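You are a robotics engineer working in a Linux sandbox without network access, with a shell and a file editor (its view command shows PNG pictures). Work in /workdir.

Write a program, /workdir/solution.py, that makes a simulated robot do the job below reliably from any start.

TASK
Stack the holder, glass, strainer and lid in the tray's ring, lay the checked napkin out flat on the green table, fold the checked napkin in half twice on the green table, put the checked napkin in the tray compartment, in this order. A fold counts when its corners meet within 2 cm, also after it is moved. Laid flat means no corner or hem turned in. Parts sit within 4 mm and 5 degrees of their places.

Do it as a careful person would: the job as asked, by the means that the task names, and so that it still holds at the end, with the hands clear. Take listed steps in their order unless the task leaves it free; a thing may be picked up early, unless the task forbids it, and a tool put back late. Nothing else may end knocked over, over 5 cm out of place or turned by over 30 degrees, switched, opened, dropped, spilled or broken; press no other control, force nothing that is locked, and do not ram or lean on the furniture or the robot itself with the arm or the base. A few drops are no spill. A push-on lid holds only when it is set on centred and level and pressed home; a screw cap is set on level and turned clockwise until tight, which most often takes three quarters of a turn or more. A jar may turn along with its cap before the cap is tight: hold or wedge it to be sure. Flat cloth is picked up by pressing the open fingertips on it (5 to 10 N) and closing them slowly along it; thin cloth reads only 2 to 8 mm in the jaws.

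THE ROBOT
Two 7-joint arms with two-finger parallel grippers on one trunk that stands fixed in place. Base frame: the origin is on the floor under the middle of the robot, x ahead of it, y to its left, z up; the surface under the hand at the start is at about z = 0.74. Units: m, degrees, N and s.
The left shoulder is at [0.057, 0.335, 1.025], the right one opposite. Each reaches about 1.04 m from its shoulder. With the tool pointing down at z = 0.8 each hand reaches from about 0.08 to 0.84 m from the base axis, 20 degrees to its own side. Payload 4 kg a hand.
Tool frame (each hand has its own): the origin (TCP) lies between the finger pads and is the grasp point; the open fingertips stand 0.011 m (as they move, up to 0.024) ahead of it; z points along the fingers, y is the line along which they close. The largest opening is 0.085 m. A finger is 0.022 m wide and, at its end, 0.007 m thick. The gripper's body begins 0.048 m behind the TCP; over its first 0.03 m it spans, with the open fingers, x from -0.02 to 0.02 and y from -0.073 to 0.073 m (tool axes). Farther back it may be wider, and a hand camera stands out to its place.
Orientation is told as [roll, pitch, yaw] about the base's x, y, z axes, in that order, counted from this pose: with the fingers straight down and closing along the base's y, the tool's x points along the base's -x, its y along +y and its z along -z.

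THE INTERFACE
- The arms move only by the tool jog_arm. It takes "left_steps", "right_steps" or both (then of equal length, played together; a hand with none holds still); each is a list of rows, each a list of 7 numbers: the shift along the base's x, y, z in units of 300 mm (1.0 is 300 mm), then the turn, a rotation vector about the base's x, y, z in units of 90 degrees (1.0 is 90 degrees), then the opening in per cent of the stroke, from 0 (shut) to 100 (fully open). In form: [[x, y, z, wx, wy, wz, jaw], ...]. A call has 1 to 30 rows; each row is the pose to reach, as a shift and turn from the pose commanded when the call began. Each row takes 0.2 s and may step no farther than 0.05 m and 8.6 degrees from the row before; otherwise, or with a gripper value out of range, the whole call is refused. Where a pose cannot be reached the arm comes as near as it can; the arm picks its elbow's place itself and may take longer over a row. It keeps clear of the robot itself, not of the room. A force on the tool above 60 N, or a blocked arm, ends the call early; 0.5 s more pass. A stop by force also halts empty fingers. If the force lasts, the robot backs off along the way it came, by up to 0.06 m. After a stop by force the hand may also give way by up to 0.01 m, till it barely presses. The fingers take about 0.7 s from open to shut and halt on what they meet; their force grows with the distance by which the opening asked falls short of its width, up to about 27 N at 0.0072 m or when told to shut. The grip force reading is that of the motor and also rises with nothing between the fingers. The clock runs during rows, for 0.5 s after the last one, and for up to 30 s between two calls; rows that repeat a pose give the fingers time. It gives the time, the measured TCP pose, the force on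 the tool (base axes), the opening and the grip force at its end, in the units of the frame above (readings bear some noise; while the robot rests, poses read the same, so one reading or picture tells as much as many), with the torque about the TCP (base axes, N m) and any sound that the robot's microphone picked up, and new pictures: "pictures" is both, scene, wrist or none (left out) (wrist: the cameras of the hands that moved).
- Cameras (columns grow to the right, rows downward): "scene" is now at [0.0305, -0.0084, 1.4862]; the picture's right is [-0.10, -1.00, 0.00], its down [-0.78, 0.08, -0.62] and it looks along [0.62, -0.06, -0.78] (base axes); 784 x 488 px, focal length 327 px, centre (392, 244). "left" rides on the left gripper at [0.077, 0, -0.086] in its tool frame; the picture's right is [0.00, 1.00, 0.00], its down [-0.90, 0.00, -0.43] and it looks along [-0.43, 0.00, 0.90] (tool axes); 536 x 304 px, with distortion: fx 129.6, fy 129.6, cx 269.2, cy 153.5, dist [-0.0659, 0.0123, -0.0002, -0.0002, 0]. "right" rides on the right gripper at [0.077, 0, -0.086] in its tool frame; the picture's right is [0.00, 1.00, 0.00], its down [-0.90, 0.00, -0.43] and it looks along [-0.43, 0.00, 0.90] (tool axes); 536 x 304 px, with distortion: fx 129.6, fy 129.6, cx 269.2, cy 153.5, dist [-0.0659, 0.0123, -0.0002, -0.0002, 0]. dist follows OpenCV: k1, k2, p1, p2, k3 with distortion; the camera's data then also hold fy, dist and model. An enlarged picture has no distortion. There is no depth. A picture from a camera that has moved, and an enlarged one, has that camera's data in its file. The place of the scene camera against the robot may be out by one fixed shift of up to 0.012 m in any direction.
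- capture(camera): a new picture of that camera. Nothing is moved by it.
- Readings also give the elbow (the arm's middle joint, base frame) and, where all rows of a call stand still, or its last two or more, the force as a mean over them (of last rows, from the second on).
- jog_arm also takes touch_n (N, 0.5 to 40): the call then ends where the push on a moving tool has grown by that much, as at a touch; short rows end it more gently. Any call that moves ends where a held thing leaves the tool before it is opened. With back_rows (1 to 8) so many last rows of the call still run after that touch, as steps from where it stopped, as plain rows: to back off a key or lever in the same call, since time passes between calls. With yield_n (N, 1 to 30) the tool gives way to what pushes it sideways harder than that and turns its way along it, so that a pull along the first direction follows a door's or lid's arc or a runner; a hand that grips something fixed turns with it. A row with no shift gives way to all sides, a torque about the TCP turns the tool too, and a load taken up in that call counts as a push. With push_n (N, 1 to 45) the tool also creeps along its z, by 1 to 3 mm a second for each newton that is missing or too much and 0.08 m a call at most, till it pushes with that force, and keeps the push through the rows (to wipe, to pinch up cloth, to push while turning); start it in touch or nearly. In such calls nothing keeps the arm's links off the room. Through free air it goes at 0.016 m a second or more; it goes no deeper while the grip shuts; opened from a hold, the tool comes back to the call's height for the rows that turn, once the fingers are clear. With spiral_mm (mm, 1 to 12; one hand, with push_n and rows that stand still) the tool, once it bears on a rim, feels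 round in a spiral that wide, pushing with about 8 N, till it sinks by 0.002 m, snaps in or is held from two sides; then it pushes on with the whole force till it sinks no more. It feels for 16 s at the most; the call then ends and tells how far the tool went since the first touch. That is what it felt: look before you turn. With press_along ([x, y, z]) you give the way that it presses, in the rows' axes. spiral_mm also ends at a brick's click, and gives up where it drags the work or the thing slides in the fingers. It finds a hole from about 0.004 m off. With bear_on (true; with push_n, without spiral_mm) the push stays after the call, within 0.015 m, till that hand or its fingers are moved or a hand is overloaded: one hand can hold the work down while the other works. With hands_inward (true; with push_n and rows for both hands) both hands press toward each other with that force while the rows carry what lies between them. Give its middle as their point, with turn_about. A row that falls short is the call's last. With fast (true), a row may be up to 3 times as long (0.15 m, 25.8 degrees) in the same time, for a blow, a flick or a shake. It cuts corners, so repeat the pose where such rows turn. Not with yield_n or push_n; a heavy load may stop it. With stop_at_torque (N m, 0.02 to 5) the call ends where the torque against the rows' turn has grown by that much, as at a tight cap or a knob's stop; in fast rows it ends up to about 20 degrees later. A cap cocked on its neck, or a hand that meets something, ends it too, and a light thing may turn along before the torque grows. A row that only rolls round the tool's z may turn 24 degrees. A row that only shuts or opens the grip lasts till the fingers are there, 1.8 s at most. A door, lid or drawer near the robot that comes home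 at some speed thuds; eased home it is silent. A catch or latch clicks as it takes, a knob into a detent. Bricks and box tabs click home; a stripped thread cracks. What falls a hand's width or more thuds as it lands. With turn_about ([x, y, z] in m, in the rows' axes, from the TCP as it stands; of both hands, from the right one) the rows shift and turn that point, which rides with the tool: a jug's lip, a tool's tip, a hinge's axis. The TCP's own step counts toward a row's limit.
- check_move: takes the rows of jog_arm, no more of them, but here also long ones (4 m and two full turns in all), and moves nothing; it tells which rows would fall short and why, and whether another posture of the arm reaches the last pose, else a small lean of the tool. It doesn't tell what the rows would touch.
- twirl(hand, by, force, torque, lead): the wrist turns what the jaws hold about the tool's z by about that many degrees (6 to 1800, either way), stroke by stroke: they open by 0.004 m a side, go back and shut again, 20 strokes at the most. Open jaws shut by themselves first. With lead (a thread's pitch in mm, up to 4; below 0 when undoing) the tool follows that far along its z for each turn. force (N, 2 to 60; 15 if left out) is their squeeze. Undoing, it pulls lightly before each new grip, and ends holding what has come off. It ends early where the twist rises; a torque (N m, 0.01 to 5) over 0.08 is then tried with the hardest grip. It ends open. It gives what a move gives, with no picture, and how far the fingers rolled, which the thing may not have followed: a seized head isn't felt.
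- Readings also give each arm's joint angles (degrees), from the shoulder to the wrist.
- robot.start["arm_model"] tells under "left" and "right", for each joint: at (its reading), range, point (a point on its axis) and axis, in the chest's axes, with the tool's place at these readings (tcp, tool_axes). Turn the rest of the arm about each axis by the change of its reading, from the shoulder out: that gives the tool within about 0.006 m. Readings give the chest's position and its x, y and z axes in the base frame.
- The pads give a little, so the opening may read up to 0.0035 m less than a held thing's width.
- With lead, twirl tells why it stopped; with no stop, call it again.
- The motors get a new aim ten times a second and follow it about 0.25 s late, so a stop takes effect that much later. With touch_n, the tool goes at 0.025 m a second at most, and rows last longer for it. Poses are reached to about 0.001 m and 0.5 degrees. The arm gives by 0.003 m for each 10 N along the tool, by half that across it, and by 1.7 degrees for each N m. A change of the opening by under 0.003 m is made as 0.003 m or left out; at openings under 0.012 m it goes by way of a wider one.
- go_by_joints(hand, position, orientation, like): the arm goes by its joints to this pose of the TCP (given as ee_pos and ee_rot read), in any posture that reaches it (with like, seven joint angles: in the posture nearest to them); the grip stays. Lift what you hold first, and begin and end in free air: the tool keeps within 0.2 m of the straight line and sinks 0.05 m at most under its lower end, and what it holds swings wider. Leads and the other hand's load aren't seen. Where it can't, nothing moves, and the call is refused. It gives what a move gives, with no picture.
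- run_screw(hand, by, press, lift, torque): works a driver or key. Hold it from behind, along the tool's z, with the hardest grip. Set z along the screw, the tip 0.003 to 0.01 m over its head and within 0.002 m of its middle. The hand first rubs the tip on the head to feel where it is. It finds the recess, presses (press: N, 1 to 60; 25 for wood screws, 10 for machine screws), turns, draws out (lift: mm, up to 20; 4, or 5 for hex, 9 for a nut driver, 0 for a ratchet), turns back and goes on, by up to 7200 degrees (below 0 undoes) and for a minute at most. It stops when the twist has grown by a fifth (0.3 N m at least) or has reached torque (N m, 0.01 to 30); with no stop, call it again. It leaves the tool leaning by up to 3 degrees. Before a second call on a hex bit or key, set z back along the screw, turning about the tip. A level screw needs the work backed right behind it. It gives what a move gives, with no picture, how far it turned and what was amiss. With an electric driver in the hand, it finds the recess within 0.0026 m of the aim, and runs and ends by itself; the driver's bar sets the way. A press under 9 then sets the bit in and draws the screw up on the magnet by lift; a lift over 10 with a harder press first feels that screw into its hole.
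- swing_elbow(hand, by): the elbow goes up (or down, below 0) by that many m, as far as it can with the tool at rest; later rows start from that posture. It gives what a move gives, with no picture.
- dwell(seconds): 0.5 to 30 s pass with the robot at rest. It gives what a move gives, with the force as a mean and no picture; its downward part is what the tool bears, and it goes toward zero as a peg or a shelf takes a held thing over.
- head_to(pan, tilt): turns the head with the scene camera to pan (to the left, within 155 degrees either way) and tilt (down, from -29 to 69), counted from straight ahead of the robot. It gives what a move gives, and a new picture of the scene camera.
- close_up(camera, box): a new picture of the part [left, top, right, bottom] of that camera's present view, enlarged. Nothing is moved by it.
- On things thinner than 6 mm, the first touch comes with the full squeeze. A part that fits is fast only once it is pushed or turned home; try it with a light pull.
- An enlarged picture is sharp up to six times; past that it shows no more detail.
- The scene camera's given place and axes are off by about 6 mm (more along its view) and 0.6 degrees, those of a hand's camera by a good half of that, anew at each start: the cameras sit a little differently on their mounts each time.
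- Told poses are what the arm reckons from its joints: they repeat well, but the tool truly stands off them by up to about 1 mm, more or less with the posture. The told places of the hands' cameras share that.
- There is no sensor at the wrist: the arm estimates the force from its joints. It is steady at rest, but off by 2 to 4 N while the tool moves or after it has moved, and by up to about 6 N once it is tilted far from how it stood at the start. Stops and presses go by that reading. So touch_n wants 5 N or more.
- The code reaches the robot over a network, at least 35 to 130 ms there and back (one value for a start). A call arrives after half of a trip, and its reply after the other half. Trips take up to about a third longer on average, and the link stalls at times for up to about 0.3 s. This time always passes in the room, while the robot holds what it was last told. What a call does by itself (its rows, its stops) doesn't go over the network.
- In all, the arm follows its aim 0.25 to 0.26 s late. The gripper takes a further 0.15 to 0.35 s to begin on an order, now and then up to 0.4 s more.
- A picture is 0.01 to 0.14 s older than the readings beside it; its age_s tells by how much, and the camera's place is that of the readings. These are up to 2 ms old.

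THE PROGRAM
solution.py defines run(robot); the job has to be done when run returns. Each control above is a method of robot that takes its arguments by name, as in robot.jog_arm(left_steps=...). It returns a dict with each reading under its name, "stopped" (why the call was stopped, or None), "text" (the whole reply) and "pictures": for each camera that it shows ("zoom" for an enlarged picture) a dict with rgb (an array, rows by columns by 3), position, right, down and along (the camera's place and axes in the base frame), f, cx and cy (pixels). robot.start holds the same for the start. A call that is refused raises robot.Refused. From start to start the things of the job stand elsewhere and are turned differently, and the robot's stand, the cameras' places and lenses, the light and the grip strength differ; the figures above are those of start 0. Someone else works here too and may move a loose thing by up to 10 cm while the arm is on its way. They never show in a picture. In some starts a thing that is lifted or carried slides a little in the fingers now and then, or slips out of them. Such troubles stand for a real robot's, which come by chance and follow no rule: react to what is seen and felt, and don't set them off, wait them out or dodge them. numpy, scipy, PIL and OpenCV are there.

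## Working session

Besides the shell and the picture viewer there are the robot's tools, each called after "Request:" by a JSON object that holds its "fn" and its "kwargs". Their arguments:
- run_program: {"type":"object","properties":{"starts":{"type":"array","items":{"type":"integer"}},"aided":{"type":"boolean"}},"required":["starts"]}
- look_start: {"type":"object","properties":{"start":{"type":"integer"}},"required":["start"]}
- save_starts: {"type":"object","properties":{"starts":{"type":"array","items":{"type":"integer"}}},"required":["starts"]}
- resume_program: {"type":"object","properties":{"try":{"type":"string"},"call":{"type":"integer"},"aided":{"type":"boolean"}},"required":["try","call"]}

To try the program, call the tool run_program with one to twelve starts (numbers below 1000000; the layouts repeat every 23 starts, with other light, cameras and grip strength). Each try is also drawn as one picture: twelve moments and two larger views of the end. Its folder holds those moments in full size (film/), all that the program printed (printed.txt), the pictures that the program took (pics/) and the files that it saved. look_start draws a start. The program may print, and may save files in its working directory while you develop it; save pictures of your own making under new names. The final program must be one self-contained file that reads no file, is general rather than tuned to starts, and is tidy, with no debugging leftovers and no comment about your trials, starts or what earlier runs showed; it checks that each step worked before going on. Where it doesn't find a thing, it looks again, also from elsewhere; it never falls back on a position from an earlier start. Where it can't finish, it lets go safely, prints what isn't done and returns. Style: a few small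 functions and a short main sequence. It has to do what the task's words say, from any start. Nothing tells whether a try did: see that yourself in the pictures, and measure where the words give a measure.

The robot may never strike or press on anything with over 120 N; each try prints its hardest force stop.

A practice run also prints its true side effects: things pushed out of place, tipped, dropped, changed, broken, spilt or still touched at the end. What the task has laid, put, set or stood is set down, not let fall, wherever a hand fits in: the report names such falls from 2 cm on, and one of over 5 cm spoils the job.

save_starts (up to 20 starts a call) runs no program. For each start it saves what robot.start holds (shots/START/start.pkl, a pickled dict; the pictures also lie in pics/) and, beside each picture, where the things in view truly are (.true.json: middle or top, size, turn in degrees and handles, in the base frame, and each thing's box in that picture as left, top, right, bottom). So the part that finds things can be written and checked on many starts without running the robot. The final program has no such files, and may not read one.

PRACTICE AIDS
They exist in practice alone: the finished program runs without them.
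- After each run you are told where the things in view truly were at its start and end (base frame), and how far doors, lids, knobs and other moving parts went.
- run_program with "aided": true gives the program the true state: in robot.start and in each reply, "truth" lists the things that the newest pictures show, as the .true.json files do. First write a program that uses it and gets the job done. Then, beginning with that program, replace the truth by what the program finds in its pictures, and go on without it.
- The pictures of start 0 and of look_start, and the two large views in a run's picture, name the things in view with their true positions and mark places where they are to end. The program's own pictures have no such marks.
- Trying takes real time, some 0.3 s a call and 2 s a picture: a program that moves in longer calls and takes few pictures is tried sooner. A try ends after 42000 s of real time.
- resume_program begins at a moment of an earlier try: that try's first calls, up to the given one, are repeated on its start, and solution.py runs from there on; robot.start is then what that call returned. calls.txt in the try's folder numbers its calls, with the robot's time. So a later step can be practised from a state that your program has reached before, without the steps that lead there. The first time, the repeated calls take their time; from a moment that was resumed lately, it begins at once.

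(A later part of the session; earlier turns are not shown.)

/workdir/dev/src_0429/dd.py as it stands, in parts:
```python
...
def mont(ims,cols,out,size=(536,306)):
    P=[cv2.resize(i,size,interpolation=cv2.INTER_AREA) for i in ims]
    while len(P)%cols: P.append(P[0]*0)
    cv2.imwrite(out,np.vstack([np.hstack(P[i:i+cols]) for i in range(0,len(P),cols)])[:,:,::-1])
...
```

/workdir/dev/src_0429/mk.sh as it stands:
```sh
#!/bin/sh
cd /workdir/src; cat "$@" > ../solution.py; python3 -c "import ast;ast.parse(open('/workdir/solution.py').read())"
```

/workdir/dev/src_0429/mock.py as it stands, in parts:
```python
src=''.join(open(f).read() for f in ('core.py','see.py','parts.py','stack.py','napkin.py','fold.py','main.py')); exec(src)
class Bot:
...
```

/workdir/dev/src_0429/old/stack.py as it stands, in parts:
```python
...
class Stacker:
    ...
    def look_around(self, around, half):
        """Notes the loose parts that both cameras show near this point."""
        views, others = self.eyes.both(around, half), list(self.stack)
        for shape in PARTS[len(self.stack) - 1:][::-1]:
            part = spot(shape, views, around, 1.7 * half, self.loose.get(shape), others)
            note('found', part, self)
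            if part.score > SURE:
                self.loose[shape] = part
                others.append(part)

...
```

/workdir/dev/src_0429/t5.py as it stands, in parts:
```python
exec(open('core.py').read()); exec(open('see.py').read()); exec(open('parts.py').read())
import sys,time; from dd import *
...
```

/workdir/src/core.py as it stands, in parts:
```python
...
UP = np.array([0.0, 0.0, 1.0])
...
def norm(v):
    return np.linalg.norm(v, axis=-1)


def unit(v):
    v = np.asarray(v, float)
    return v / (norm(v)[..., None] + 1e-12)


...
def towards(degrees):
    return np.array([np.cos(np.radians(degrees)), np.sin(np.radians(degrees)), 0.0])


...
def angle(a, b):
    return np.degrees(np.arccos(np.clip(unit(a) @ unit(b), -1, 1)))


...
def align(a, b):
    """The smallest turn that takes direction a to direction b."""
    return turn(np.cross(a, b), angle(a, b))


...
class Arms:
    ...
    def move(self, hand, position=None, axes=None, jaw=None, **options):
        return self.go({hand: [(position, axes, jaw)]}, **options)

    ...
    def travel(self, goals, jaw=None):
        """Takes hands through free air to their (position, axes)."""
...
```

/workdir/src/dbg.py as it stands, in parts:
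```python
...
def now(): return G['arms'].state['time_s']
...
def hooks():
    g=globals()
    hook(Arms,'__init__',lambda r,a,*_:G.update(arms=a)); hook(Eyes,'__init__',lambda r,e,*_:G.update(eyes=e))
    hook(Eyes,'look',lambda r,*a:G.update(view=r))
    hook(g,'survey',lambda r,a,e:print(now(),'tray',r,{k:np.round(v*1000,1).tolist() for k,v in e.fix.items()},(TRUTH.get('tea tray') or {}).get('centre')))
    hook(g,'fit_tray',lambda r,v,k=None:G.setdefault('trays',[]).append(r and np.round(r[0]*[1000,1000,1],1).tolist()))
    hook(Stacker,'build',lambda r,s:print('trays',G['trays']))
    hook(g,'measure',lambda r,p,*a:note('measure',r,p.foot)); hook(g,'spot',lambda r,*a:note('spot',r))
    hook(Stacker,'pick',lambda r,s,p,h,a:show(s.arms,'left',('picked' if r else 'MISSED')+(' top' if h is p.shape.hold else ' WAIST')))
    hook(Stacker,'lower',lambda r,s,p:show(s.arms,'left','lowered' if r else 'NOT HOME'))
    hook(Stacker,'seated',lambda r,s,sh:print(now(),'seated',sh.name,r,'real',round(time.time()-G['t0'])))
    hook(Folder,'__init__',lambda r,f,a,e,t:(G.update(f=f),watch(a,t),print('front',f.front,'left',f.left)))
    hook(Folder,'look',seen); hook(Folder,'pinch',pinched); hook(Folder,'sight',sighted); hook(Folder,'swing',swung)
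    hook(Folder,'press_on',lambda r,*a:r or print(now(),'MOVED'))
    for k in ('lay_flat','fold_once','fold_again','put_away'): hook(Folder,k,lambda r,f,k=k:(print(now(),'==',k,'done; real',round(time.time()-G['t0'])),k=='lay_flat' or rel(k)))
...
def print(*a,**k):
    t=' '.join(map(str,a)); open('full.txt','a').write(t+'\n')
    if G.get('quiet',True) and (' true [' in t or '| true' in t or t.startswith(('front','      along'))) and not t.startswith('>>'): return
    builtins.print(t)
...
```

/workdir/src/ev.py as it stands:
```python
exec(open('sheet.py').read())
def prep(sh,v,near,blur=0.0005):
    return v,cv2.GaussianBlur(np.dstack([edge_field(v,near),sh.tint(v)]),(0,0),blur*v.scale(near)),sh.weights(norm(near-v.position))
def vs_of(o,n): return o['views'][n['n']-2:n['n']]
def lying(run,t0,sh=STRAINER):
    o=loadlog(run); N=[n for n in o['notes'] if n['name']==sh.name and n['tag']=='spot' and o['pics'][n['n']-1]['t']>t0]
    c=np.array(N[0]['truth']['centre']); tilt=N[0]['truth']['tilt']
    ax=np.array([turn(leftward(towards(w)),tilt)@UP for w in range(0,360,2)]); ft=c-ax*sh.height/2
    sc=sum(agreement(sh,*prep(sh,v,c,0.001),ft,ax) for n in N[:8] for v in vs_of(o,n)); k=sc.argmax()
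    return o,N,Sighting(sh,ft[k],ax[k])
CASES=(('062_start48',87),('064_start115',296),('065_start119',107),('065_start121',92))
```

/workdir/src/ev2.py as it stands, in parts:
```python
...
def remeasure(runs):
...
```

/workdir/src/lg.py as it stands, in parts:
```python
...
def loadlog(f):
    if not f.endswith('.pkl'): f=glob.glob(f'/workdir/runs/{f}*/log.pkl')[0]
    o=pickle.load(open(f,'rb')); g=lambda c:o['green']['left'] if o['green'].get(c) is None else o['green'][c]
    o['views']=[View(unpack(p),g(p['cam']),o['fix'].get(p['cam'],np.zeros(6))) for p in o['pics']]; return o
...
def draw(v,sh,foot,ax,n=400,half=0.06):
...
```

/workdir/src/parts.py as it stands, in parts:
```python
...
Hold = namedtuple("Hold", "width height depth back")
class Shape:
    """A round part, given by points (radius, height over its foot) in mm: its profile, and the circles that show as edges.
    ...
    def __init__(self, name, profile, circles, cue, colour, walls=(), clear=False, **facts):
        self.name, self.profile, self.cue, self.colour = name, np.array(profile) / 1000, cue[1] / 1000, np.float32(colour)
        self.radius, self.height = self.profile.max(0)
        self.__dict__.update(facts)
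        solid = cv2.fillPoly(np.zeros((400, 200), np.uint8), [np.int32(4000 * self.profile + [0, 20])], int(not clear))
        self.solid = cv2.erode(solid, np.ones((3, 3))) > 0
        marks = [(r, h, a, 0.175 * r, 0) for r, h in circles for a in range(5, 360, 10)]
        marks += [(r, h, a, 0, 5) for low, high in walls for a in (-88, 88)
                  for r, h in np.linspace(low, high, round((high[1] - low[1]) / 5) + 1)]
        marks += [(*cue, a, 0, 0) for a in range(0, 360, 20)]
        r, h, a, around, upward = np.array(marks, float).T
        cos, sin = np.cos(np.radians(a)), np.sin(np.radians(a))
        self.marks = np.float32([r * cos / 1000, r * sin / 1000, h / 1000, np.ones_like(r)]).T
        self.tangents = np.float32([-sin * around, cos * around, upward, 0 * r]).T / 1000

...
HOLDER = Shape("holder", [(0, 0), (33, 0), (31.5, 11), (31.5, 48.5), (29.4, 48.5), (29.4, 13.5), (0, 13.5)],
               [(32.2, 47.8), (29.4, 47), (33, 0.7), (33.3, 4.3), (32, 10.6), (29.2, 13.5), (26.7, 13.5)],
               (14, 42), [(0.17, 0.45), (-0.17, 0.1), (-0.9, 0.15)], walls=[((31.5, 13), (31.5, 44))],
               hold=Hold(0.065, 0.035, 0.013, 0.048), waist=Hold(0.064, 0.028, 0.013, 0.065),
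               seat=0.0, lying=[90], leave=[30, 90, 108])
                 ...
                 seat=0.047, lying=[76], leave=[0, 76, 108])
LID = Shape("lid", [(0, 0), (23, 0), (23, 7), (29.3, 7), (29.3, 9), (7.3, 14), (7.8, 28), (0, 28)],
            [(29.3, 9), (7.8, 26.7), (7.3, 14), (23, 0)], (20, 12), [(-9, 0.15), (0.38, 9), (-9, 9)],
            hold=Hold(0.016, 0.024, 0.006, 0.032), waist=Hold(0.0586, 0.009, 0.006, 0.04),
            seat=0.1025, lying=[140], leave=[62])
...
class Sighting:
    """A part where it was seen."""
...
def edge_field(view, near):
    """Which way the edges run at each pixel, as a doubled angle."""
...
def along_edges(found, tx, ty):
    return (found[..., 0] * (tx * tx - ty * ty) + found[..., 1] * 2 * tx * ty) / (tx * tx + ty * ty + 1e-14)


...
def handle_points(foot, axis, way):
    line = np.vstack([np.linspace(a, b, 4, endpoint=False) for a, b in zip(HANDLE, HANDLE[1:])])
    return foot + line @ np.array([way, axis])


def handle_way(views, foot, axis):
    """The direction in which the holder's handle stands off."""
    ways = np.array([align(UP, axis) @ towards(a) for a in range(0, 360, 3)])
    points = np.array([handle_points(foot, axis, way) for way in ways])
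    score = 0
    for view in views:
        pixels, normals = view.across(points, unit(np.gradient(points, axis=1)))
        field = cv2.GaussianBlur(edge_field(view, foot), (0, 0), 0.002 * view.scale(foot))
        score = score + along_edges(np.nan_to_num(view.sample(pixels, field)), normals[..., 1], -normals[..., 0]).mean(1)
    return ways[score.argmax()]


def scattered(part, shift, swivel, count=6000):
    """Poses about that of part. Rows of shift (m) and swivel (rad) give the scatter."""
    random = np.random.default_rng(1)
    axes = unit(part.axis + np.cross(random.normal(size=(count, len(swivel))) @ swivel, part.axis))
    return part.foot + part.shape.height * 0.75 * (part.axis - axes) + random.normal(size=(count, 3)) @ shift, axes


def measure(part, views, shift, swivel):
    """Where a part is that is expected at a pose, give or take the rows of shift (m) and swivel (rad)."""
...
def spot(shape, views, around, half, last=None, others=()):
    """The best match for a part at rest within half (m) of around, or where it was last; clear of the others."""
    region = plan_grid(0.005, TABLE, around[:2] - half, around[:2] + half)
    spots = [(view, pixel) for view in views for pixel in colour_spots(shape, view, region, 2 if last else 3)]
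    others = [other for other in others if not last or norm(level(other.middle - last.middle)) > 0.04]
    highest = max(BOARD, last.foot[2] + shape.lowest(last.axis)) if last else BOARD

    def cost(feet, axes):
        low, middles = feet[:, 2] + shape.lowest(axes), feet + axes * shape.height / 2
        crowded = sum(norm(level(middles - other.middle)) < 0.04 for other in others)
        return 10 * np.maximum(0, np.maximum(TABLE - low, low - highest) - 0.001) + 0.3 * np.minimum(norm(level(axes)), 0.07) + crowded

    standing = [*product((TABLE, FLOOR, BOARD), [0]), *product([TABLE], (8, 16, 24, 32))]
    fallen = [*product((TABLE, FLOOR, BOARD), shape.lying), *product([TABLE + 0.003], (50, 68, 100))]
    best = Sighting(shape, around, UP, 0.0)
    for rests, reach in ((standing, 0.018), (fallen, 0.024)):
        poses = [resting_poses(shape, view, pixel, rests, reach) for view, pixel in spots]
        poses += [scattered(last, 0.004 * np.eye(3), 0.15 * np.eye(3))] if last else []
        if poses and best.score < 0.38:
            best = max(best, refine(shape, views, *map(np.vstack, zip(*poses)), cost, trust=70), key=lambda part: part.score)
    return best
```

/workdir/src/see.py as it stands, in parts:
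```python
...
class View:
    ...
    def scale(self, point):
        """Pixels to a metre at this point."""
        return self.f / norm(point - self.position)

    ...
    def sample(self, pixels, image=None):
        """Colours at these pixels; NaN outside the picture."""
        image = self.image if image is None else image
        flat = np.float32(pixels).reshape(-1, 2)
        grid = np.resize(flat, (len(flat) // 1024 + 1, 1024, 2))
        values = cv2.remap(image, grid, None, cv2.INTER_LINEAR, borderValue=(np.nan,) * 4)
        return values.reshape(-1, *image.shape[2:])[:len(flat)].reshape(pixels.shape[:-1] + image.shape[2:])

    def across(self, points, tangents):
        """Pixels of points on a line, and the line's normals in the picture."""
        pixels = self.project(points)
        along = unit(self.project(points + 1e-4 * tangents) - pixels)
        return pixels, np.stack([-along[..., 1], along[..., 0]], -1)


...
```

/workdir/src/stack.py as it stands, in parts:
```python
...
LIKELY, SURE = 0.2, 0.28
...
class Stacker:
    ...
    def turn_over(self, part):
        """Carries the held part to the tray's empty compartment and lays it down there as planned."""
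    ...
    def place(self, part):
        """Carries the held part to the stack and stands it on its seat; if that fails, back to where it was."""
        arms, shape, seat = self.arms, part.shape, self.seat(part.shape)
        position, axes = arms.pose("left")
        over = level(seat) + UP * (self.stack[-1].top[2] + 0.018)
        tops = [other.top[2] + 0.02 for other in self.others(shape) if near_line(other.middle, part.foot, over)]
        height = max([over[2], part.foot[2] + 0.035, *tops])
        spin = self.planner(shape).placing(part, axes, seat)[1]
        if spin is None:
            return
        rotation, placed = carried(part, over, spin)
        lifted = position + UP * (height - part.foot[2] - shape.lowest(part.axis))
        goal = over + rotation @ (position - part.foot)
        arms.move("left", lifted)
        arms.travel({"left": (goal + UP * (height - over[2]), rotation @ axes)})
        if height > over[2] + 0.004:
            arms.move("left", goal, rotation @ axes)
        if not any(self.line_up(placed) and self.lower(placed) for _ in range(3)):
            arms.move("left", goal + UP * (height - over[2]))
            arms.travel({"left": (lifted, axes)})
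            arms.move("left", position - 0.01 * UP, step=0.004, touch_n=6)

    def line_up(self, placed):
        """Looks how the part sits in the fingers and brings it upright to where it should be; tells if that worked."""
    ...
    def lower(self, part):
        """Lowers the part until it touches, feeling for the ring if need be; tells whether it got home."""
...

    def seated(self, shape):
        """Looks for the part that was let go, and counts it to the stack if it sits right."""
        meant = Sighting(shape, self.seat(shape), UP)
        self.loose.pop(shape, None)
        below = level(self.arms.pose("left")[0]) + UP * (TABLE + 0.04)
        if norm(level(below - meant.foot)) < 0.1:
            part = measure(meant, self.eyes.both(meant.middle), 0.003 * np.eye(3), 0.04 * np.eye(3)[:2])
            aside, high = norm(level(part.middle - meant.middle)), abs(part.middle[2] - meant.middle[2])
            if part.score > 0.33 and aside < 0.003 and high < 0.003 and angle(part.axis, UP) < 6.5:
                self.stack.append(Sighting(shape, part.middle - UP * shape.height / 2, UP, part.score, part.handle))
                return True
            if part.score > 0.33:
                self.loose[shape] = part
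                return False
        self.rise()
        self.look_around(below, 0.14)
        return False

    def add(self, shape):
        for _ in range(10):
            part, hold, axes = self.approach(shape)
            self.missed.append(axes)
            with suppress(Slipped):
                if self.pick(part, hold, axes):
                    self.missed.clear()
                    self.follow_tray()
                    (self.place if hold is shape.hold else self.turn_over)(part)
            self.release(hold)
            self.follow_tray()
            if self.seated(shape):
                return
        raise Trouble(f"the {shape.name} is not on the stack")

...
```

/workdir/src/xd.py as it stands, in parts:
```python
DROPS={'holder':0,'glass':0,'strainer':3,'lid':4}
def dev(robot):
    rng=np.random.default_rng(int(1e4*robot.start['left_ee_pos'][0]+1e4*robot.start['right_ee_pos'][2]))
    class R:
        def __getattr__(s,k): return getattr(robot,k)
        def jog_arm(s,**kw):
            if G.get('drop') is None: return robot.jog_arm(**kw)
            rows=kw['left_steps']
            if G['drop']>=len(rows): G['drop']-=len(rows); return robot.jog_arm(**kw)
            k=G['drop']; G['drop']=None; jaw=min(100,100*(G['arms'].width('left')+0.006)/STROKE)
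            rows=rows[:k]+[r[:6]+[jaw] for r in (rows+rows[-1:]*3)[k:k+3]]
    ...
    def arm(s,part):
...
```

```bash
cd /workdir/src && python3 - <<'EOF'
s=open('parts.py').read()
a=s.index('def handle_way'); b=s.index('def scattered')
s=s[:a]+'''def line_match(view, field, points):
    """How well edges in the picture run along these lines, point by point."""
    pixels, normals = view.across(points, unit(np.gradient(points, axis=-2)))
    return along_edges(np.nan_to_num(view.sample(pixels, field)), normals[..., 1], -normals[..., 0])


def handle_way(views, foot, axis):
    """The direction in which the holder's handle stands off. An edge that runs on past its end is something else."""
    ways = np.array([align(UP, axis) @ towards(a) for a in range(0, 360, 3)])
    points = np.array([handle_points(foot, axis, way) for way in ways])
    beyond = foot + 0.046 * axis + np.linspace(0.066, 0.09, 8)[:, None] * ways[:, None]
    score = 0
    for view in views:
        field = cv2.GaussianBlur(edge_field(view, foot), (0, 0), 0.002 * view.scale(foot))
        free = norm(np.cross(foot + 0.025 * axis - points, unit(points - view.position))) > HOLDER.radius
        score += (free * line_match(view, field, points)).mean(1) - 0.6 * np.maximum(0, line_match(view, field, beyond).mean(1))
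    return ways[score.argmax()]


'''+s[b:]
open('parts.py','w').write(s)

s=open('stack.py').read()
s=s.replace('''        """Carries the held part to the stack and stands it on its seat; if that fails, back to where it was."""''','''        """Carries the held part to the stack and stands it on its seat, else back where it was; tells if it got home."""''')
s=s.replace('''        if spin is None:
            return
''','''        if spin is None:
            return False
''')
s=s.replace('''        if not any(self.line_up(placed) and self.lower(placed) for _ in range(3)):
            arms.move("left", goal + UP * (height - over[2]))
            arms.travel({"left": (lifted, axes)})
            arms.move("left", position - 0.01 * UP, step=0.004, touch_n=6)
''','''        if any(self.line_up(placed) and self.lower(placed) for _ in range(3)):
            return True
        arms.move("left", goal + UP * (height - over[2]))
        arms.travel({"left": (lifted, axes)})
        arms.move("left", position - 0.01 * UP, step=0.004, touch_n=6)
        return False
''')
s=s.replace('''    def seated(self, shape):
        """Looks for the part that was let go, and counts it to the stack if it sits right."""''','''    def seated(self, shape, felt):
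        """Looks for the part that was let go, and counts it to the stack if it sits right, as the hand may have felt."""''')
s=s.replace("if part.score > 0.33 and aside < 0.003","if part.score > (LIKELY if felt else SURE) and aside < 0.003")
s=s.replace('''            if part.score > 0.33:
                self.loose''','''            if part.score > SURE:
                self.loose''')
s=s.replace('''            self.missed.append(axes)
            with''','''            self.missed.append(axes)
            felt = False
            with''')
s=s.replace("                    (self.place if hold is shape.hold else self.turn_over)(part)","                    felt = self.place(part) if hold is shape.hold else self.turn_over(part)")
s=s.replace("if self.seated(shape):","if self.seated(shape, felt):")
open('stack.py','w').write(s)
s=open('dbg.py').read()
s=s.replace("lambda r,s,sh:print(now(),'seated'","lambda r,s,sh,*a:print(now(),'seated'")
open('dbg.py','w').write(s)
EOF
./mk.sh $(cat ALL) dbg.py xd.py
```

```text
(no output)
```

Request:
{"fn": "run_program", "kwargs": {"starts": [119,121], "aided": true}}

```text
start 119: the program ran to its end; ended at 114 s after 95 calls; force stops 0; side effects: tea strainer on the floor; picture: runs/066_start119/film.png
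truly, at the start (base frame, m): glass holder middle [0.757, 0.297, 0.781], turned -31.0 degrees; tea glass middle [0.642, 0.241, 0.795], turned -90.0 degrees; tea strainer middle [0.559, 0.241, 0.783], turned -90.0 degrees; strainer lid middle [0.467, 0.233, 0.766], turned -126.0 degrees; checked napkin middle [0.623, -0.239, 0.751], its own corners [[0.542, -0.101, 0.741], [0.428, -0.27, 0.741], [0.712, -0.345, 0.741], [0.818, -0.202, 0.741]], 57% lying open; green table top [0.765, -0.04, 0.74], turned -90.0 degrees; tray compartment top [0.578, 0.045, 0.746], turned -90.0 degrees; narrow board middle [0.614, 0.241, 0.746], turned -90.0 degrees; tea tray middle [0.63, 0.045, 0.75], turned -90.0 degrees
truly, at the end (base frame, m): glass holder middle [0.749, 0.035, 0.775], turned -48.0 degrees; tea glass middle [0.74, 0.044, 0.801], turned -90.0 degrees; tea strainer middle [0.091, 0.481, 0.027], turned 77.0 degrees; strainer lid middle [0.467, 0.233, 0.766], turned -126.0 degrees; checked napkin middle [0.623, -0.239, 0.751], its own corners [[0.542, -0.101, 0.741], [0.428, -0.27, 0.741], [0.712, -0.345, 0.741], [0.818, -0.202, 0.741]], 57% lying open; green table top [0.765, -0.04, 0.74], turned -90.0 degrees; tray compartment top [0.578, 0.045, 0.746], turned -90.0 degrees; tea tray middle [0.63, 0.045, 0.75], turned -90.0 degrees
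truly, parts that move: shoe brush drawer slides from 0 (shut) to 192 (open) mm: 0 at the start, 0 to 0 on the way, 0 at the end; work kitchen light switch turns from 0 (shut) to 14 (open) degrees: 14 at the start, 14 to 14 on the way, 14 at the end
8.8 tray [ 0.631   0.0458 -0.0653] {'scene': [-2.5, 6.3, -14.2, 0.5, 2.4, -0.7], 'left': [-1.4, 0.8, -1.8, 1.7, 3.4, 6.1], 'right': [-0.3, 2.6, 1.4, 0.6, 0.3, 3.0]} [0.63, 0.045, 0.75]
33.6 picked top left p=[0.7452, 0.3075, 0.7886] r=[20.0, 16.7, 175.1] F=[-0.6, 0.3, 0.0] w=0.0648 g=33.4
42.9 lowered left p=[0.7409, 0.0445, 0.7884] r=[-0.1, 15.1, 157.0] F=[0.5, 0.0, 1.1] w=0.0648 g=33.1
45.1 seated holder True real 180
59.1 picked top left p=[0.6412, 0.241, 0.8358] r=[0.3, 15.7, 157.1] F=[-0.2, -0.3, -0.3] w=0.0616 g=34.1
69.7 lowered left p=[0.739, 0.0437, 0.8422] r=[0.0, 15.1, 156.9] F=[1.1, 0.1, 1.4] w=0.0616 g=33.3
71.8 seated glass True real 292
86.6 picked top left p=[0.5563, 0.2405, 0.8107] r=[-0.3, 14.9, 156.8] F=[-0.2, 0.6, 1.3] w=0.0643 g=32.9
86.6 DROP at [0.5566, 0.2412, 0.9211]
91.3 seated strainer False real 374
TROUBLE the strainer is not to be seen
real 459.38920855522156

start 121: the program ran to its end; ended at 421 s after 348 calls; force stops 0; side effects: none; picture: runs/066_start121/film.png
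truly, at the start (base frame, m): glass holder middle [0.777, 0.372, 0.776], turned 22.0 degrees; tea glass middle [0.672, 0.272, 0.795], turned -98.0 degrees; tea strainer middle [0.592, 0.304, 0.783], turned -90.0 degrees; strainer lid middle [0.491, 0.316, 0.766], turned 114.0 degrees; checked napkin middle [0.642, -0.208, 0.751], its own corners [[0.565, -0.07, 0.741], [0.446, -0.236, 0.741], [0.729, -0.315, 0.741], [0.837, -0.173, 0.741]], 57% lying open; green table top [0.765, 0.01, 0.74], turned -90.0 degrees; tray compartment top [0.578, 0.095, 0.746], turned -90.0 degrees; tea tray middle [0.63, 0.095, 0.75], turned -90.0 degrees
truly, at the end (base frame, m): glass holder middle [0.753, 0.087, 0.775], turned -34.0 degrees; tea glass middle [0.742, 0.094, 0.801], turned -98.0 degrees; tea strainer middle [0.744, 0.092, 0.824], turned -14.0 degrees; strainer lid middle [0.676, 0.166, 0.761], turned 135.0 degrees; checked napkin middle [0.642, -0.208, 0.751], its own corners [[0.565, -0.07, 0.741], [0.446, -0.236, 0.741], [0.729, -0.315, 0.741], [0.837, -0.173, 0.741]], 57% lying open; green table top [0.765, 0.01, 0.74], turned -90.0 degrees; tray compartment top [0.579, 0.094, 0.746], turned -90.0 degrees; tea tray middle [0.632, 0.094, 0.75], turned -90.0 degrees; narrow board middle [0.647, 0.304, 0.746], turned -90.0 degrees
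truly, parts that move: shoe brush drawer slides from 0 (shut) to 192 (open) mm: 0 at the start, 0 to 0 on the way, 0 at the end; work kitchen light switch turns from 0 (shut) to 14 (open) degrees: 14 at the start, 14 to 14 on the way, 14 at the end
er True real 215
64.7 picked top left p=[0.6718, 0.2722, 0.8357] r=[-0.3, 15.6, 160.5] F=[-0.6, -2.1, 0.8] w=0.0604 g=31.0
75.8 lowered left p=[0.7397, 0.0957, 0.842] r=[-0.2, 15.1, 160.5] F=[-0.7, -2.5, 1.4] w=0.0604 g=30.6
78.3 seated glass True real 336
92.8 picked top left p=[0.5903, 0.3046, 0.8095] r=[-0.1, 15.2, 160.5] F=[-0.4, -1.4, 0.0] w=0.0636 g=31.0
94.7 DROP at [0.7139, 0.1301, 0.9203]
98.5 seated strainer False real 432
119.6 picked top left p=[0.6318, 0.1239, 0.7827] r=[-20.0, -44.3, 48.5] F=[-1.1, -0.9, 0.3] w=0.0644 g=30.0
121.4 DROP at [0.6688, 0.1143, 0.9069]
125.7 seated strainer False real 529
149.8 picked top left p=[0.5489, 0.0887, 0.7816] r=[30.2, 41.7, 171.3] F=[0.2, 0.1, 0.7] w=0.0644 g=30.8
149.8 DROP at [0.5495, 0.0885, 0.9]
154.2 seated strainer False real 644
180.0 picked WAIST left p=[0.6494, 0.0585, 0.7847] r=[-2.8, 13.9, 170.0] F=[0.0, -1.2, 0.8] w=0.0628 g=30.0
191.9 seated strainer False real 817
215.2 picked top left p=[0.5942, 0.1156, 0.7831] r=[24.4, -42.3, -150.6] F=[0.9, 0.5, -0.9] w=0.0644 g=30.5
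229.0 lowered left p=[0.7356, 0.0959, 0.8514] r=[0.3, 30.3, 160.5] F=[-1.1, -1.1, 0.7] w=0.0644 g=30.7
231.2 seated strainer True real 993
244.1 picked top left p=[0.487, 0.3174, 0.7913] r=[-0.2, 15.4, 170.4] F=[-1.0, 0.5, 1.0] w=0.0156 g=30.7
246.0 DROP at [0.7363, 0.0978, 0.9168]
252.1 seated lid False real 1078
264.5 picked top left p=[0.6628, 0.1165, 0.79] r=[-8.6, 33.6, 158.4] F=[-0.6, -0.7, 1.2] w=0.0156 g=30.5
266.5 DROP at [0.7356, 0.0953, 0.9152]
270.2 seated lid False real 1157
300.0 picked WAIST left p=[0.4774, 0.0637, 0.7765] r=[1.2, -34.6, 42.1] F=[-6.0, 1.9, 7.6] w=0.0576 g=30.8
306.5   ! stopped in row 1 (left hand): the held thing left the tool; the commanded pose is now the measured one
310.9 seated lid False real 1320
321.2 picked top left p=[0.5855, 0.1397, 0.7864] r=[-0.6, 15.2, 89.6] F=[-1.1, -0.3, -0.5] w=0.0156 g=31.0
323.7 DROP at [0.6733, 0.1154, 0.9166]
328.8 seated lid False real 1398
341.0 picked top left p=[0.6544, 0.1174, 0.786] r=[-0.6, 14.9, 131.0] F=[-0.5, -1.1, 0.4] w=0.0156 g=31.4
341.0 DROP at [0.6547, 0.1182, 0.9155]
346.0 seated lid False real 1473
370.5 MISSED top left p=[0.6562, 0.1488, 0.7925] r=[-21.9, -18.1, 91.7] F=[-0.3, 0.1, 0.8] w=0.0 g=24.3
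374.5 seated lid False real 1603
382.9 MISSED top left p=[0.6581, 0.1507, 0.7933] r=[-12.1, -24.1, 70.8] F=[-2.2, -0.5, 2.2] w=0.0 g=24.7
387.4 seated lid False real 1662
TROUBLE the hand finds no way to take the lid
real 1801.1988129615784
```

```bash
cd /workdir/runs; ls | tail -3; ls 066_start121; awk '$1>340' 066_start121/full.txt | cut -c1-170 | head -50; awk '$1>85' 066_start119/full.txt | cut -c1-170 | head
```

```text
065_start121
066_start119
066_start121
calls.txt
film
film.png
full.txt
log.pkl
pics
printed.txt
solution.py
341.0 picked top left p=[0.6544, 0.1174, 0.786] r=[-0.6, 14.9, 131.0] F=[-0.5, -1.1, 0.4] w=0.0156 g=31.4
341.0 DROP at [0.6547, 0.1182, 0.9155]
346.0 spot lid mid [0.6667 0.1599 0.7682] tilt 38.0 sc 0.47   | true ([0.669, 0.165, 0.761], 140, 141.0)
346.0 seated lid False real 1473
349.8 spot lid mid [0.6659 0.1594 0.7694] tilt 36.5 sc 0.54   | true ([0.669, 0.165, 0.761], 140, 141.0)
352.9 spot lid mid [0.667  0.1604 0.7675] tilt 39.8 sc 0.47   | true ([0.669, 0.165, 0.761], 140, 141.0)
355.3 spot lid mid [0.6685 0.1623 0.7648] tilt 43.7 sc 0.47   | true ([0.669, 0.165, 0.761], 140, 141.0)
357.4 spot lid mid [0.6659 0.1596 0.7688] tilt 39.7 sc 0.50   | true ([0.669, 0.165, 0.761], 140, 141.0)
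359.9 spot lid mid [0.6682 0.1615 0.7657] tilt 44.2 sc 0.46   | true ([0.669, 0.165, 0.761], 140, 141.0)
362.0 spot lid mid [0.666  0.1597 0.769 ] tilt 37.1 sc 0.50   | true ([0.669, 0.165, 0.761], 140, 141.0)
365.2 spot lid mid [0.6662 0.1596 0.7685] tilt 39.6 sc 0.50   | true ([0.669, 0.165, 0.761], 140, 141.0)
370.5 MISSED top left p=[0.6562, 0.1488, 0.7925] r=[-21.9, -18.1, 91.7] F=[-0.3, 0.1, 0.8] w=0.0 g=24.3
374.5 spot lid mid [0.6698 0.1623 0.7678] tilt 37.6 sc 0.47   | true ([0.672, 0.167, 0.761], 140, 138.0)
374.5 seated lid False real 1603
377.0 spot lid mid [0.6686 0.1618 0.7686] tilt 40.6 sc 0.49   | true ([0.672, 0.167, 0.761], 140, 138.0)
382.9 MISSED top left p=[0.6581, 0.1507, 0.7933] r=[-12.1, -24.1, 70.8] F=[-2.2, -0.5, 2.2] w=0.0 g=24.7
387.4 spot lid mid [0.6736 0.1614 0.767 ] tilt 38.5 sc 0.49   | true ([0.676, 0.166, 0.761], 140, 135.0)
387.4 seated lid False real 1662
390.8 spot lid mid [0.6739 0.1615 0.7665] tilt 40.0 sc 0.53   | true ([0.676, 0.166, 0.761], 140, 135.0)
393.3 spot lid mid [0.6746 0.1631 0.7652] tilt 43.0 sc 0.45   | true ([0.676, 0.166, 0.761], 140, 135.0)
395.4 spot lid mid [0.6723 0.1609 0.7687] tilt 37.6 sc 0.48   | true ([0.676, 0.166, 0.761], 140, 135.0)
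397.7 spot lid mid [0.6744 0.1623 0.766 ] tilt 39.1 sc 0.45   | true ([0.676, 0.166, 0.761], 140, 135.0)
399.9 spot lid mid [0.6718 0.1608 0.7686] tilt 40.2 sc 0.48   | true ([0.676, 0.166, 0.761], 140, 135.0)
402.0 spot lid mid [0.6744 0.1626 0.7658] tilt 42.7 sc 0.43   | true ([0.676, 0.166, 0.761], 140, 135.0)
404.3 spot lid mid [0.6713 0.1605 0.7696] tilt 38.3 sc 0.47   | true ([0.676, 0.166, 0.761], 140, 135.0)
406.7 spot lid mid [0.6733 0.1609 0.7671] tilt 43.1 sc 0.47   | true ([0.676, 0.166, 0.761], 140, 135.0)
408.9 spot lid mid [0.672  0.1605 0.7693] tilt 37.1 sc 0.46   | true ([0.676, 0.166, 0.761], 140, 135.0)
411.2 spot lid mid [0.6734 0.161  0.7667] tilt 43.2 sc 0.47   | true ([0.676, 0.166, 0.761], 140, 135.0)
413.9 spot lid mid [0.6715 0.1606 0.7692] tilt 42.5 sc 0.45   | true ([0.676, 0.166, 0.761], 140, 135.0)
416.1 spot lid mid [0.6734 0.1612 0.7668] tilt 45.1 sc 0.44   | true ([0.676, 0.166, 0.761], 140, 135.0)
418.2 spot lid mid [0.6722 0.1609 0.769 ] tilt 35.0 sc 0.46   | true ([0.676, 0.166, 0.761], 140, 135.0)
420.6 spot lid mid [0.6733 0.1615 0.7672] tilt 38.8 sc 0.47   | true ([0.676, 0.166, 0.761], 140, 135.0)
TROUBLE the hand finds no way to take the lid
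real 1801.1988129615784
86.6 picked top left p=[0.5563, 0.2405, 0.8107] r=[-0.3, 14.9, 156.8] F=[-0.2, 0.6, 1.3] w=0.0643 g=32.9
86.6 DROP at [0.5566, 0.2412, 0.9211]
91.3 spot strainer mid [0.5412 0.2475 0.811 ] tilt 0.0 sc 0.00   | true ([0.092, 0.485, 0.027], 76, 77.0)
91.3 seated strainer False real 374
95.0 spot strainer mid [0.9016 0.4743 0.7733] tilt 97.5 sc 0.13   | true ([0.091, 0.481, 0.027], 76, 77.0)
100.7 spot strainer mid [0.6504 0.0446 0.811 ] tilt 0.0 sc 0.00   | true ([0.091, 0.481, 0.027], 76, 77.0)
104.2 spot strainer mid [0.6304 0.4446 0.811 ] tilt 0.0 sc 0.00   | true ([0.091, 0.481, 0.027], 76, 77.0)
107.2 spot strainer mid [0.8104 0.1946 0.811 ] tilt 0.0 sc 0.00   | true ([0.091, 0.481, 0.027], 76, 77.0)
110.2 spot strainer mid [0.5104 0.2746 0.811 ] tilt 0.0 sc 0.00   | true ([0.091, 0.481, 0.027], 76, 77.0)
113.3 spot strainer mid [ 0.6304 -0.1854  0.811 ] tilt 0.0 sc 0.00   | true ([0.091, 0.481, 0.027], 76, 77.0)
```

```bash
cd /workdir/runs; for d in 03[13]* 06[2-6]*; do echo "== $d $(grep -c picked $d/printed.txt) picks"; grep -h -B1 -i "left the tool\|slipped" $d/printed.txt | grep -v STOP | cut -c1-130; done; cd ../src; python3 - <<'EOF'
exec(open('ev2.py').read())
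o=loadlog('066_start121'); ims=[]
for n in o['notes']:
    t=o['pics'][n['n']-1]['t']
    if n['name']=='lid' and n['tag']=='spot' and round(t) in (270,274,346,350,353,387):
        print(t,n['truth']['tilt'],angle(n['axis'],UP))
        for v in vs_of(o,n): ims.append(draw(v,LID,n['foot'],n['axis'],n=300,half=0.05))
mont(ims,4,'/tmp/a.png',(300,300))
EOF
```

```text
== 031_start48 0 picks
gripped t=113.5 left p=[0.4998, 0.249, 0.8147] r=[0.4, 15.2, 137.0] F=[1.0, 1.7, 1.0] w=0.0628 g=38.6 
lifted t=114.9 left p=[0.4999, 0.2489, 0.924] r=[0.3, 15.1, 137.2] F=[2.6, 1.7, -1.0] w=0.0124 g=2.3 stopped in row 3 (left hand):
   ! stopped in row 3 (left hand): the held thing left the tool; the commanded pose is now the measured one
== 031_start62 0 picks
gripped t=134.2 left p=[0.687, 0.1929, 0.7886] r=[1.1, 16.8, 148.1] F=[0.7, -2.2, 0.9] w=0.0648 g=21.7 
lifted t=135.6 left p=[0.6863, 0.1928, 0.8232] r=[0.9, 16.8, 148.1] F=[-0.3, 0.1, -0.2] w=0.054 g=0.1 stopped in row 1 (left hand)
   ! stopped in row 1 (left hand): the held thing left the tool; the commanded pose is now the measured one
== 031_start69 0 picks
== 033_start71 4 picks
== 062_start108 5 picks
126.9 picked left p=[0.456, 0.3755, 0.7918] r=[-0.3, 14.7, 167.7] F=[-2.4, 0.8, 1.2] w=0.0152 g=29.0
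129.8   ! stopped in row 4 (left hand): the held thing left the tool; the commanded pose is now the measured one
== 062_start48 3 picks
84.4 picked left p=[0.5724, 0.2516, 0.8105] r=[-0.3, 15.2, 157.0] F=[2.0, 1.2, 0.4] w=0.0644 g=39.0
86.2   ! stopped in row 3 (left hand): the held thing left the tool; the commanded pose is now the measured one
== 063_start115 4 picks
== 063_start116 3 picks
== 064_start115 7 picks
== 064_start116 6 picks
== 065_start119 4 picks
33.7 picked top left p=[0.7444, 0.307, 0.7886] r=[20.8, 17.1, 175.7] F=[-0.9, 1.5, 0.5] w=0.0648 g=33.5
35.8   ! stopped in row 3 (left hand): the held thing left the tool; the commanded pose is now the measured one
== 065_start121 3 picks
== 066_start119 3 picks
== 066_start121 12 picks
300.0 picked WAIST left p=[0.4774, 0.0637, 0.7765] r=[1.2, -34.6, 42.1] F=[-6.0, 1.9, 7.6] w=0.0576 g=30.8
306.5   ! stopped in row 1 (left hand): the held thing left the tool; the commanded pose is now the measured one
270.2 140 0.00011459665254114654
346.0 140 38.001015789231325
349.8 140 36.51098869025107
352.9 140 39.79964190622538
387.4 140 38.4687542586084
```

View /tmp/a.png

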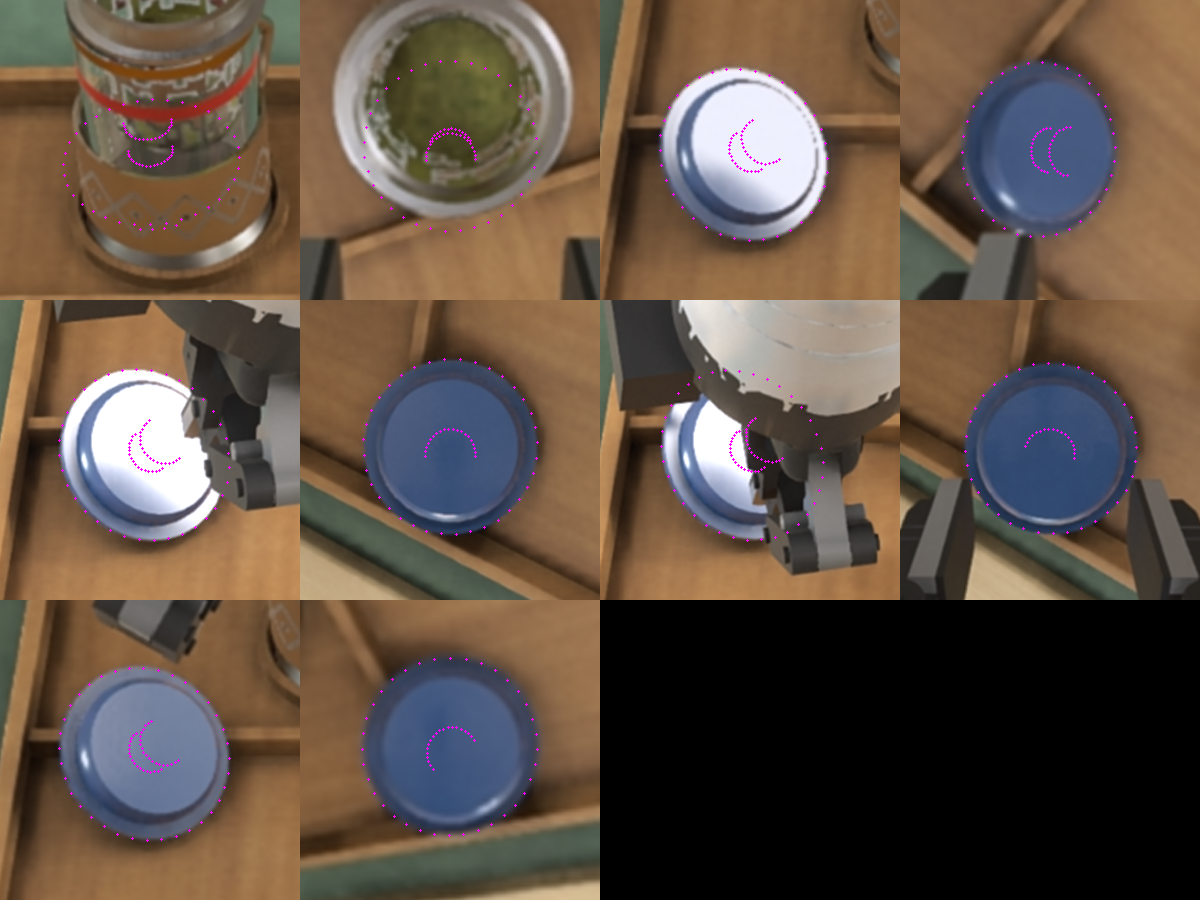

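```bash
cd /workdir/src && cat >> ev2.py <<'EOF'
def circ_score(sh,v,field,foot,ax,R,H):
    out=np.zeros((len(H),len(R))); vis=out.copy()
    d=v.position-foot; e=unit(d-(d@ax)*ax); F=np.array([e,np.cross(ax,e),ax]); eye=F@d
    a=np.radians(np.arange(5,360,10))
    for i,h in enumerate(H):
        P=np.stack(np.broadcast_arrays(R[:,None]*np.cos(a),R[:,None]*np.sin(a),h+0*a),-1)/1000; T=np.stack([-np.sin(a),np.cos(a),0*a],-1)
        rays=unit(eye-P); st=4000*(P[:,:,None]+rays[:,:,None]*np.arange(0.003,0.07,0.001)[:,None])
        hid=sh.solid[np.int32(np.clip(st[...,2]+20,0,399)),np.int32(np.minimum(norm(st[...,:2]),199))].any(2)
        px,nm=v.across(foot+P@F,np.broadcast_to(T@F,P.shape)); m=along_edges(np.nan_to_num(v.sample(px,field)),nm[...,1],-nm[...,0])
        w=norm(np.cross(T,rays))*~hid; out[i]=(m*w).sum(1); vis[i]=w.sum(1)
    return out,vis
def heat(maps,R,H):
    ims=[]
    for m in maps:
        im=cv2.applyColorMap(np.uint8(np.clip(m[::-1]*250+60,0,255)),cv2.COLORMAP_JET)[:,:,::-1]; im=cv2.resize(im,None,fx=6,fy=6,interpolation=cv2.INTER_NEAREST).copy()
        for r in range(int(R[0]),int(R[-1]),5): cv2.putText(im,str(r),(int((r-R[0])*12),12),0,0.4,(255,255,255),1); im[::6,int((r-R[0])*12+3)]=255
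        for h in range(0,int(H[-1]),5): y=int((H[-1]-h)*12+3); cv2.putText(im,str(h),(0,y),0,0.4,(255,255,255),1); im[y,::6]=255
        ims.append(im)
    cv2.imwrite('/tmp/a.png',np.hstack(ims)[:,:,::-1])
EOF
python3 - <<'EOF'
exec(open('ev2.py').read())
R=np.arange(0,33,0.5); H=np.arange(-4,32,0.5); A={k:[0,0] for k in ('up','tilt','down')}
o=loadlog('066_start121')
for n in o['notes']:
    if n['name']!='lid' or n['tag']!='spot' or n['truth'] is None: continue
    t=o['pics'][n['n']-1]['t']; tilt=n['truth']['tilt']; c=np.array(n['truth']['centre']); vs=vs_of(o,n)
    if t>380 or norm(n['foot']-c)>0.04: continue
    p=Sighting(LID,n['foot'],n['axis'])
    if tilt>90:
        ax=-unit(n['axis']) if n['axis'][2]>0 else n['axis']; p=Sighting(LID,n['foot']+0.009*n['axis']-0.008*ax,ax)
    q=measure(p,vs,0.002*np.eye(3),0.08*np.eye(3)); k='down' if tilt>90 else 'tilt' if tilt>10 else 'up'
    print(round(t),tilt,round(angle(q.axis,UP)),round(float(q.score),2),np.round((q.middle-c)*1000,1))
    for v in vs:
        s,w=circ_score(LID,v,prep(LID,v,p.middle,0.0003)[1],q.foot,q.axis,R,H); A[k][0]+=s; A[k][1]+=w
heat([s/(w+10) for s,w in A.values()],R,H)
EOF
```

```text
19 0 1 0.47 [ 0.6  0.3 -1.2]
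236 0 1 0.57 [ 1.3  0.7 -2.4]
239 0 1 0.47 [ 0.5  0.5 -2. ]
252 21 21 0.52 [ 2.   0.9 -0.9]
257 21 21 0.52 [ 2.1  1.  -1.2]
259 21 20 0.45 [ 1.5  0.8 -0.7]
275 140 140 0.22 [ 5.  -0.2 -6.4]
281 140 141 0.38 [ 0.7 -0.2 -0.5]
286 140 140 0.38 [ 1.  -0.1 -1.1]
291 140 139 0.27 [ 1.7  0.5 -1.6]
311 0 1 0.55 [-0.  -0.1  0. ]
314 0 1 0.63 [ 0.3 -0.1 -0.6]
316 0 1 0.57 [ 0.5  0.1 -1.2]
329 0 1 0.56 [ 1.5  0.2 -0.7]
333 0 1 0.64 [ 1.1  0.4 -1. ]
336 0 2 0.57 [ 0.8  0.4 -1. ]
346 140 143 0.5 [ 1.3 -1.2 -0.2]
350 140 146 0.51 [ 0.5 -0.9  0.1]
353 140 141 0.43 [-0.7  0.3  0.1]
355 140 136 0.48 [ 1.8  3.3 -2.5]
357 140 140 0.53 [ 0.7 -1.   0.7]
360 140 134 0.45 [ 0.9  4.5 -1.1]
362 140 142 0.55 [ 0.2 -0.7  0.4]
365 140 142 0.45 [ 0.1 -0.4  0.5]
374 140 144 0.48 [ 1.   0.2 -0.6]
377 140 143 0.49 [ 0.4 -0.1  0.1]
```

View /tmp/a.png

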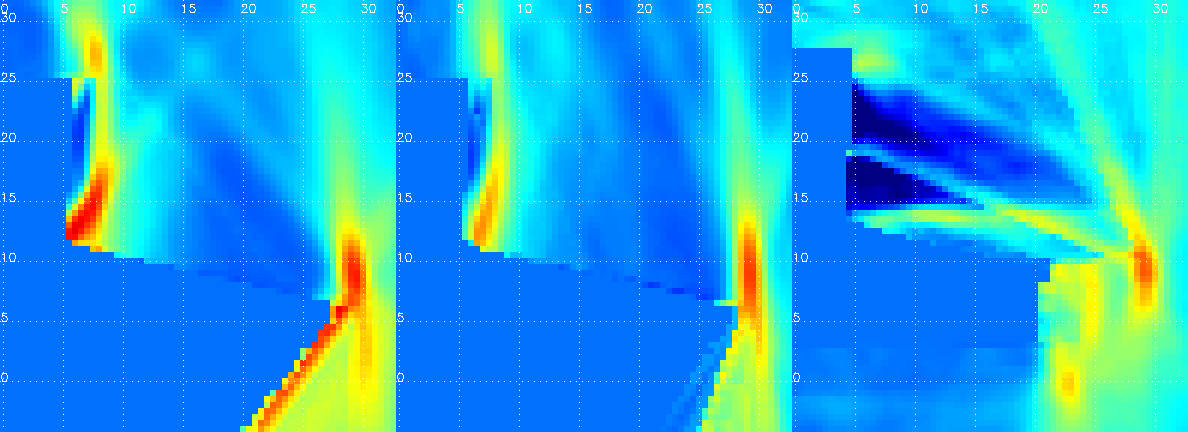

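```bash
cd /workdir/src && python3 - <<'EOF'
s=open('parts.py').read()
a=s.index('LID = Shape('); b=s.index("            hold=Hold(0.016")
s=s[:a]+'''LID = Shape("lid", [(0, 0), (22.7, 0), (24.2, 7), (29.2, 8.8), (7, 14), (7.6, 26.7), (5, 28), (0, 28)],
            [(29.3, 8.8), (7.8, 26.9), (7.2, 14.1), (22.7, 0), (24.4, 6.8)], (20, 11), [(-9, 0.15), (0.38, 9), (-9, 9)],
'''+s[b:]
s=s.replace("0.175 * r, 0) for r, h in circles","0.175 * max(r, 22), 0) for r, h in circles")
s=s.replace("if poses and best.score < 0.38:","if poses and best.score < 0.5:")
open('parts.py','w').write(s)
EOF
python3 - <<'EOF'
exec(open('ev2.py').read())
for run in ('066_start121','062_start108','033_start71'):
  o=loadlog(run)
  for n in o['notes']:
    if n['name']!='lid' or n['tag']!='spot' or n['truth'] is None: continue
    t=o['pics'][n['n']-1]['t']; tilt=n['truth']['tilt']; c=np.array(n['truth']['centre']); vs=vs_of(o,n)
    if t>366 or norm(n['foot']-c)>0.04 or 314<t<340: continue
    q=spot(LID,vs,c,0.06,Sighting(LID,n['foot'],n['axis']))
    print(round(t),tilt,round(angle(q.axis,UP)),round(float(q.score),2),np.round((q.middle-c)*1000,1))
remeasure.__globals__['loadlog']=lambda r,f=loadlog:(lambda o:dict(o,notes=[n for n in o['notes'] if n['name']=='lid']))(f(r))
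remeasure(['033_start71','066_start121','062_start108'])
EOF
```

```text
19 0 0 0.52 [ 0.5  0.3 -1.1]
236 0 0 0.61 [ 1.2  0.8 -2.2]
239 0 0 0.52 [ 0.7  0.6 -2.2]
252 21 21 0.57 [ 2.   0.9 -1. ]
257 21 21 0.57 [ 2.   0.9 -1.1]
259 21 20 0.51 [ 1.5  0.9 -0.7]
275 140 142 0.3 [ 3.8  0.3 -4.5]
281 140 141 0.39 [ 0.9 -0.3 -0.3]
286 140 136 0.38 [-4.6 -0.9  9.3]
291 140 138 0.26 [ 2.6  1.3 -1.4]
311 0 0 0.58 [ 0.3  0.  -0.3]
314 0 0 0.65 [ 0.4 -0.1 -0.6]
346 140 140 0.55 [ 1.3 -0.2 -0.4]
350 140 143 0.57 [ 0.1 -1.3  1.1]
353 140 133 0.47 [ 1.6  4.6 -3.1]
355 140 136 0.53 [ 1.3  2.5 -2. ]
357 140 139 0.57 [ 0.6 -0.2  0.3]
360 140 136 0.5 [ 1.8  2.9 -2.5]
362 140 140 0.57 [0.6 0.  0.2]
365 140 142 0.51 [-0.2 -0.5  0.5]
18 0 0 0.52 [-0.5  0.7 -0.6]
120 0 0 0.61 [-0.9  0.5 -0.5]
122 0 1 0.51 [-0.7  0.2 -1.8]
132 29 28 0.55 [ 0.1  0.8 -0.5]
135 29 28 0.67 [ 0.4  1.2 -1.6]
137 29 28 0.57 [ 0.1  1.  -1.9]
18 29 28 0.44 [-0.4  0.1 -1.3]
99 28 29 0.58 [-0.3 -0.5 -1.2]
102 28 27 0.52 [-0.  -0.5 -1.5]
hand lid 03371 112 sc 0.36 err [-0.  -0.1 -1.5] tilt 2.9/1.0 | old [ 0.  -0.  -1.9] 0.6
seated lid 03371 120 sc 0.58 err [ 0.3  0.5 -1.5] tilt 1.0/0.0 | old [ 0.4  0.6 -1.5] 0.3
seated lid 066121 252 sc 0.19 err [ 67.8 -21.8  93.2] tilt 0.5/21.0 | old [ 68.  -21.6  92.8] 0.6
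seated lid 066121 270 sc 0.19 err [261.8  28.   99.4] tilt 0.3/140.0 | old [262.2  28.2  98.7] 0.3
seated lid 066121 329 sc 0.17 err [ 84.6 -21.8 103.3] tilt 0.9/0.0 | old [ 84.7 -21.8 103.1] 1.0
```

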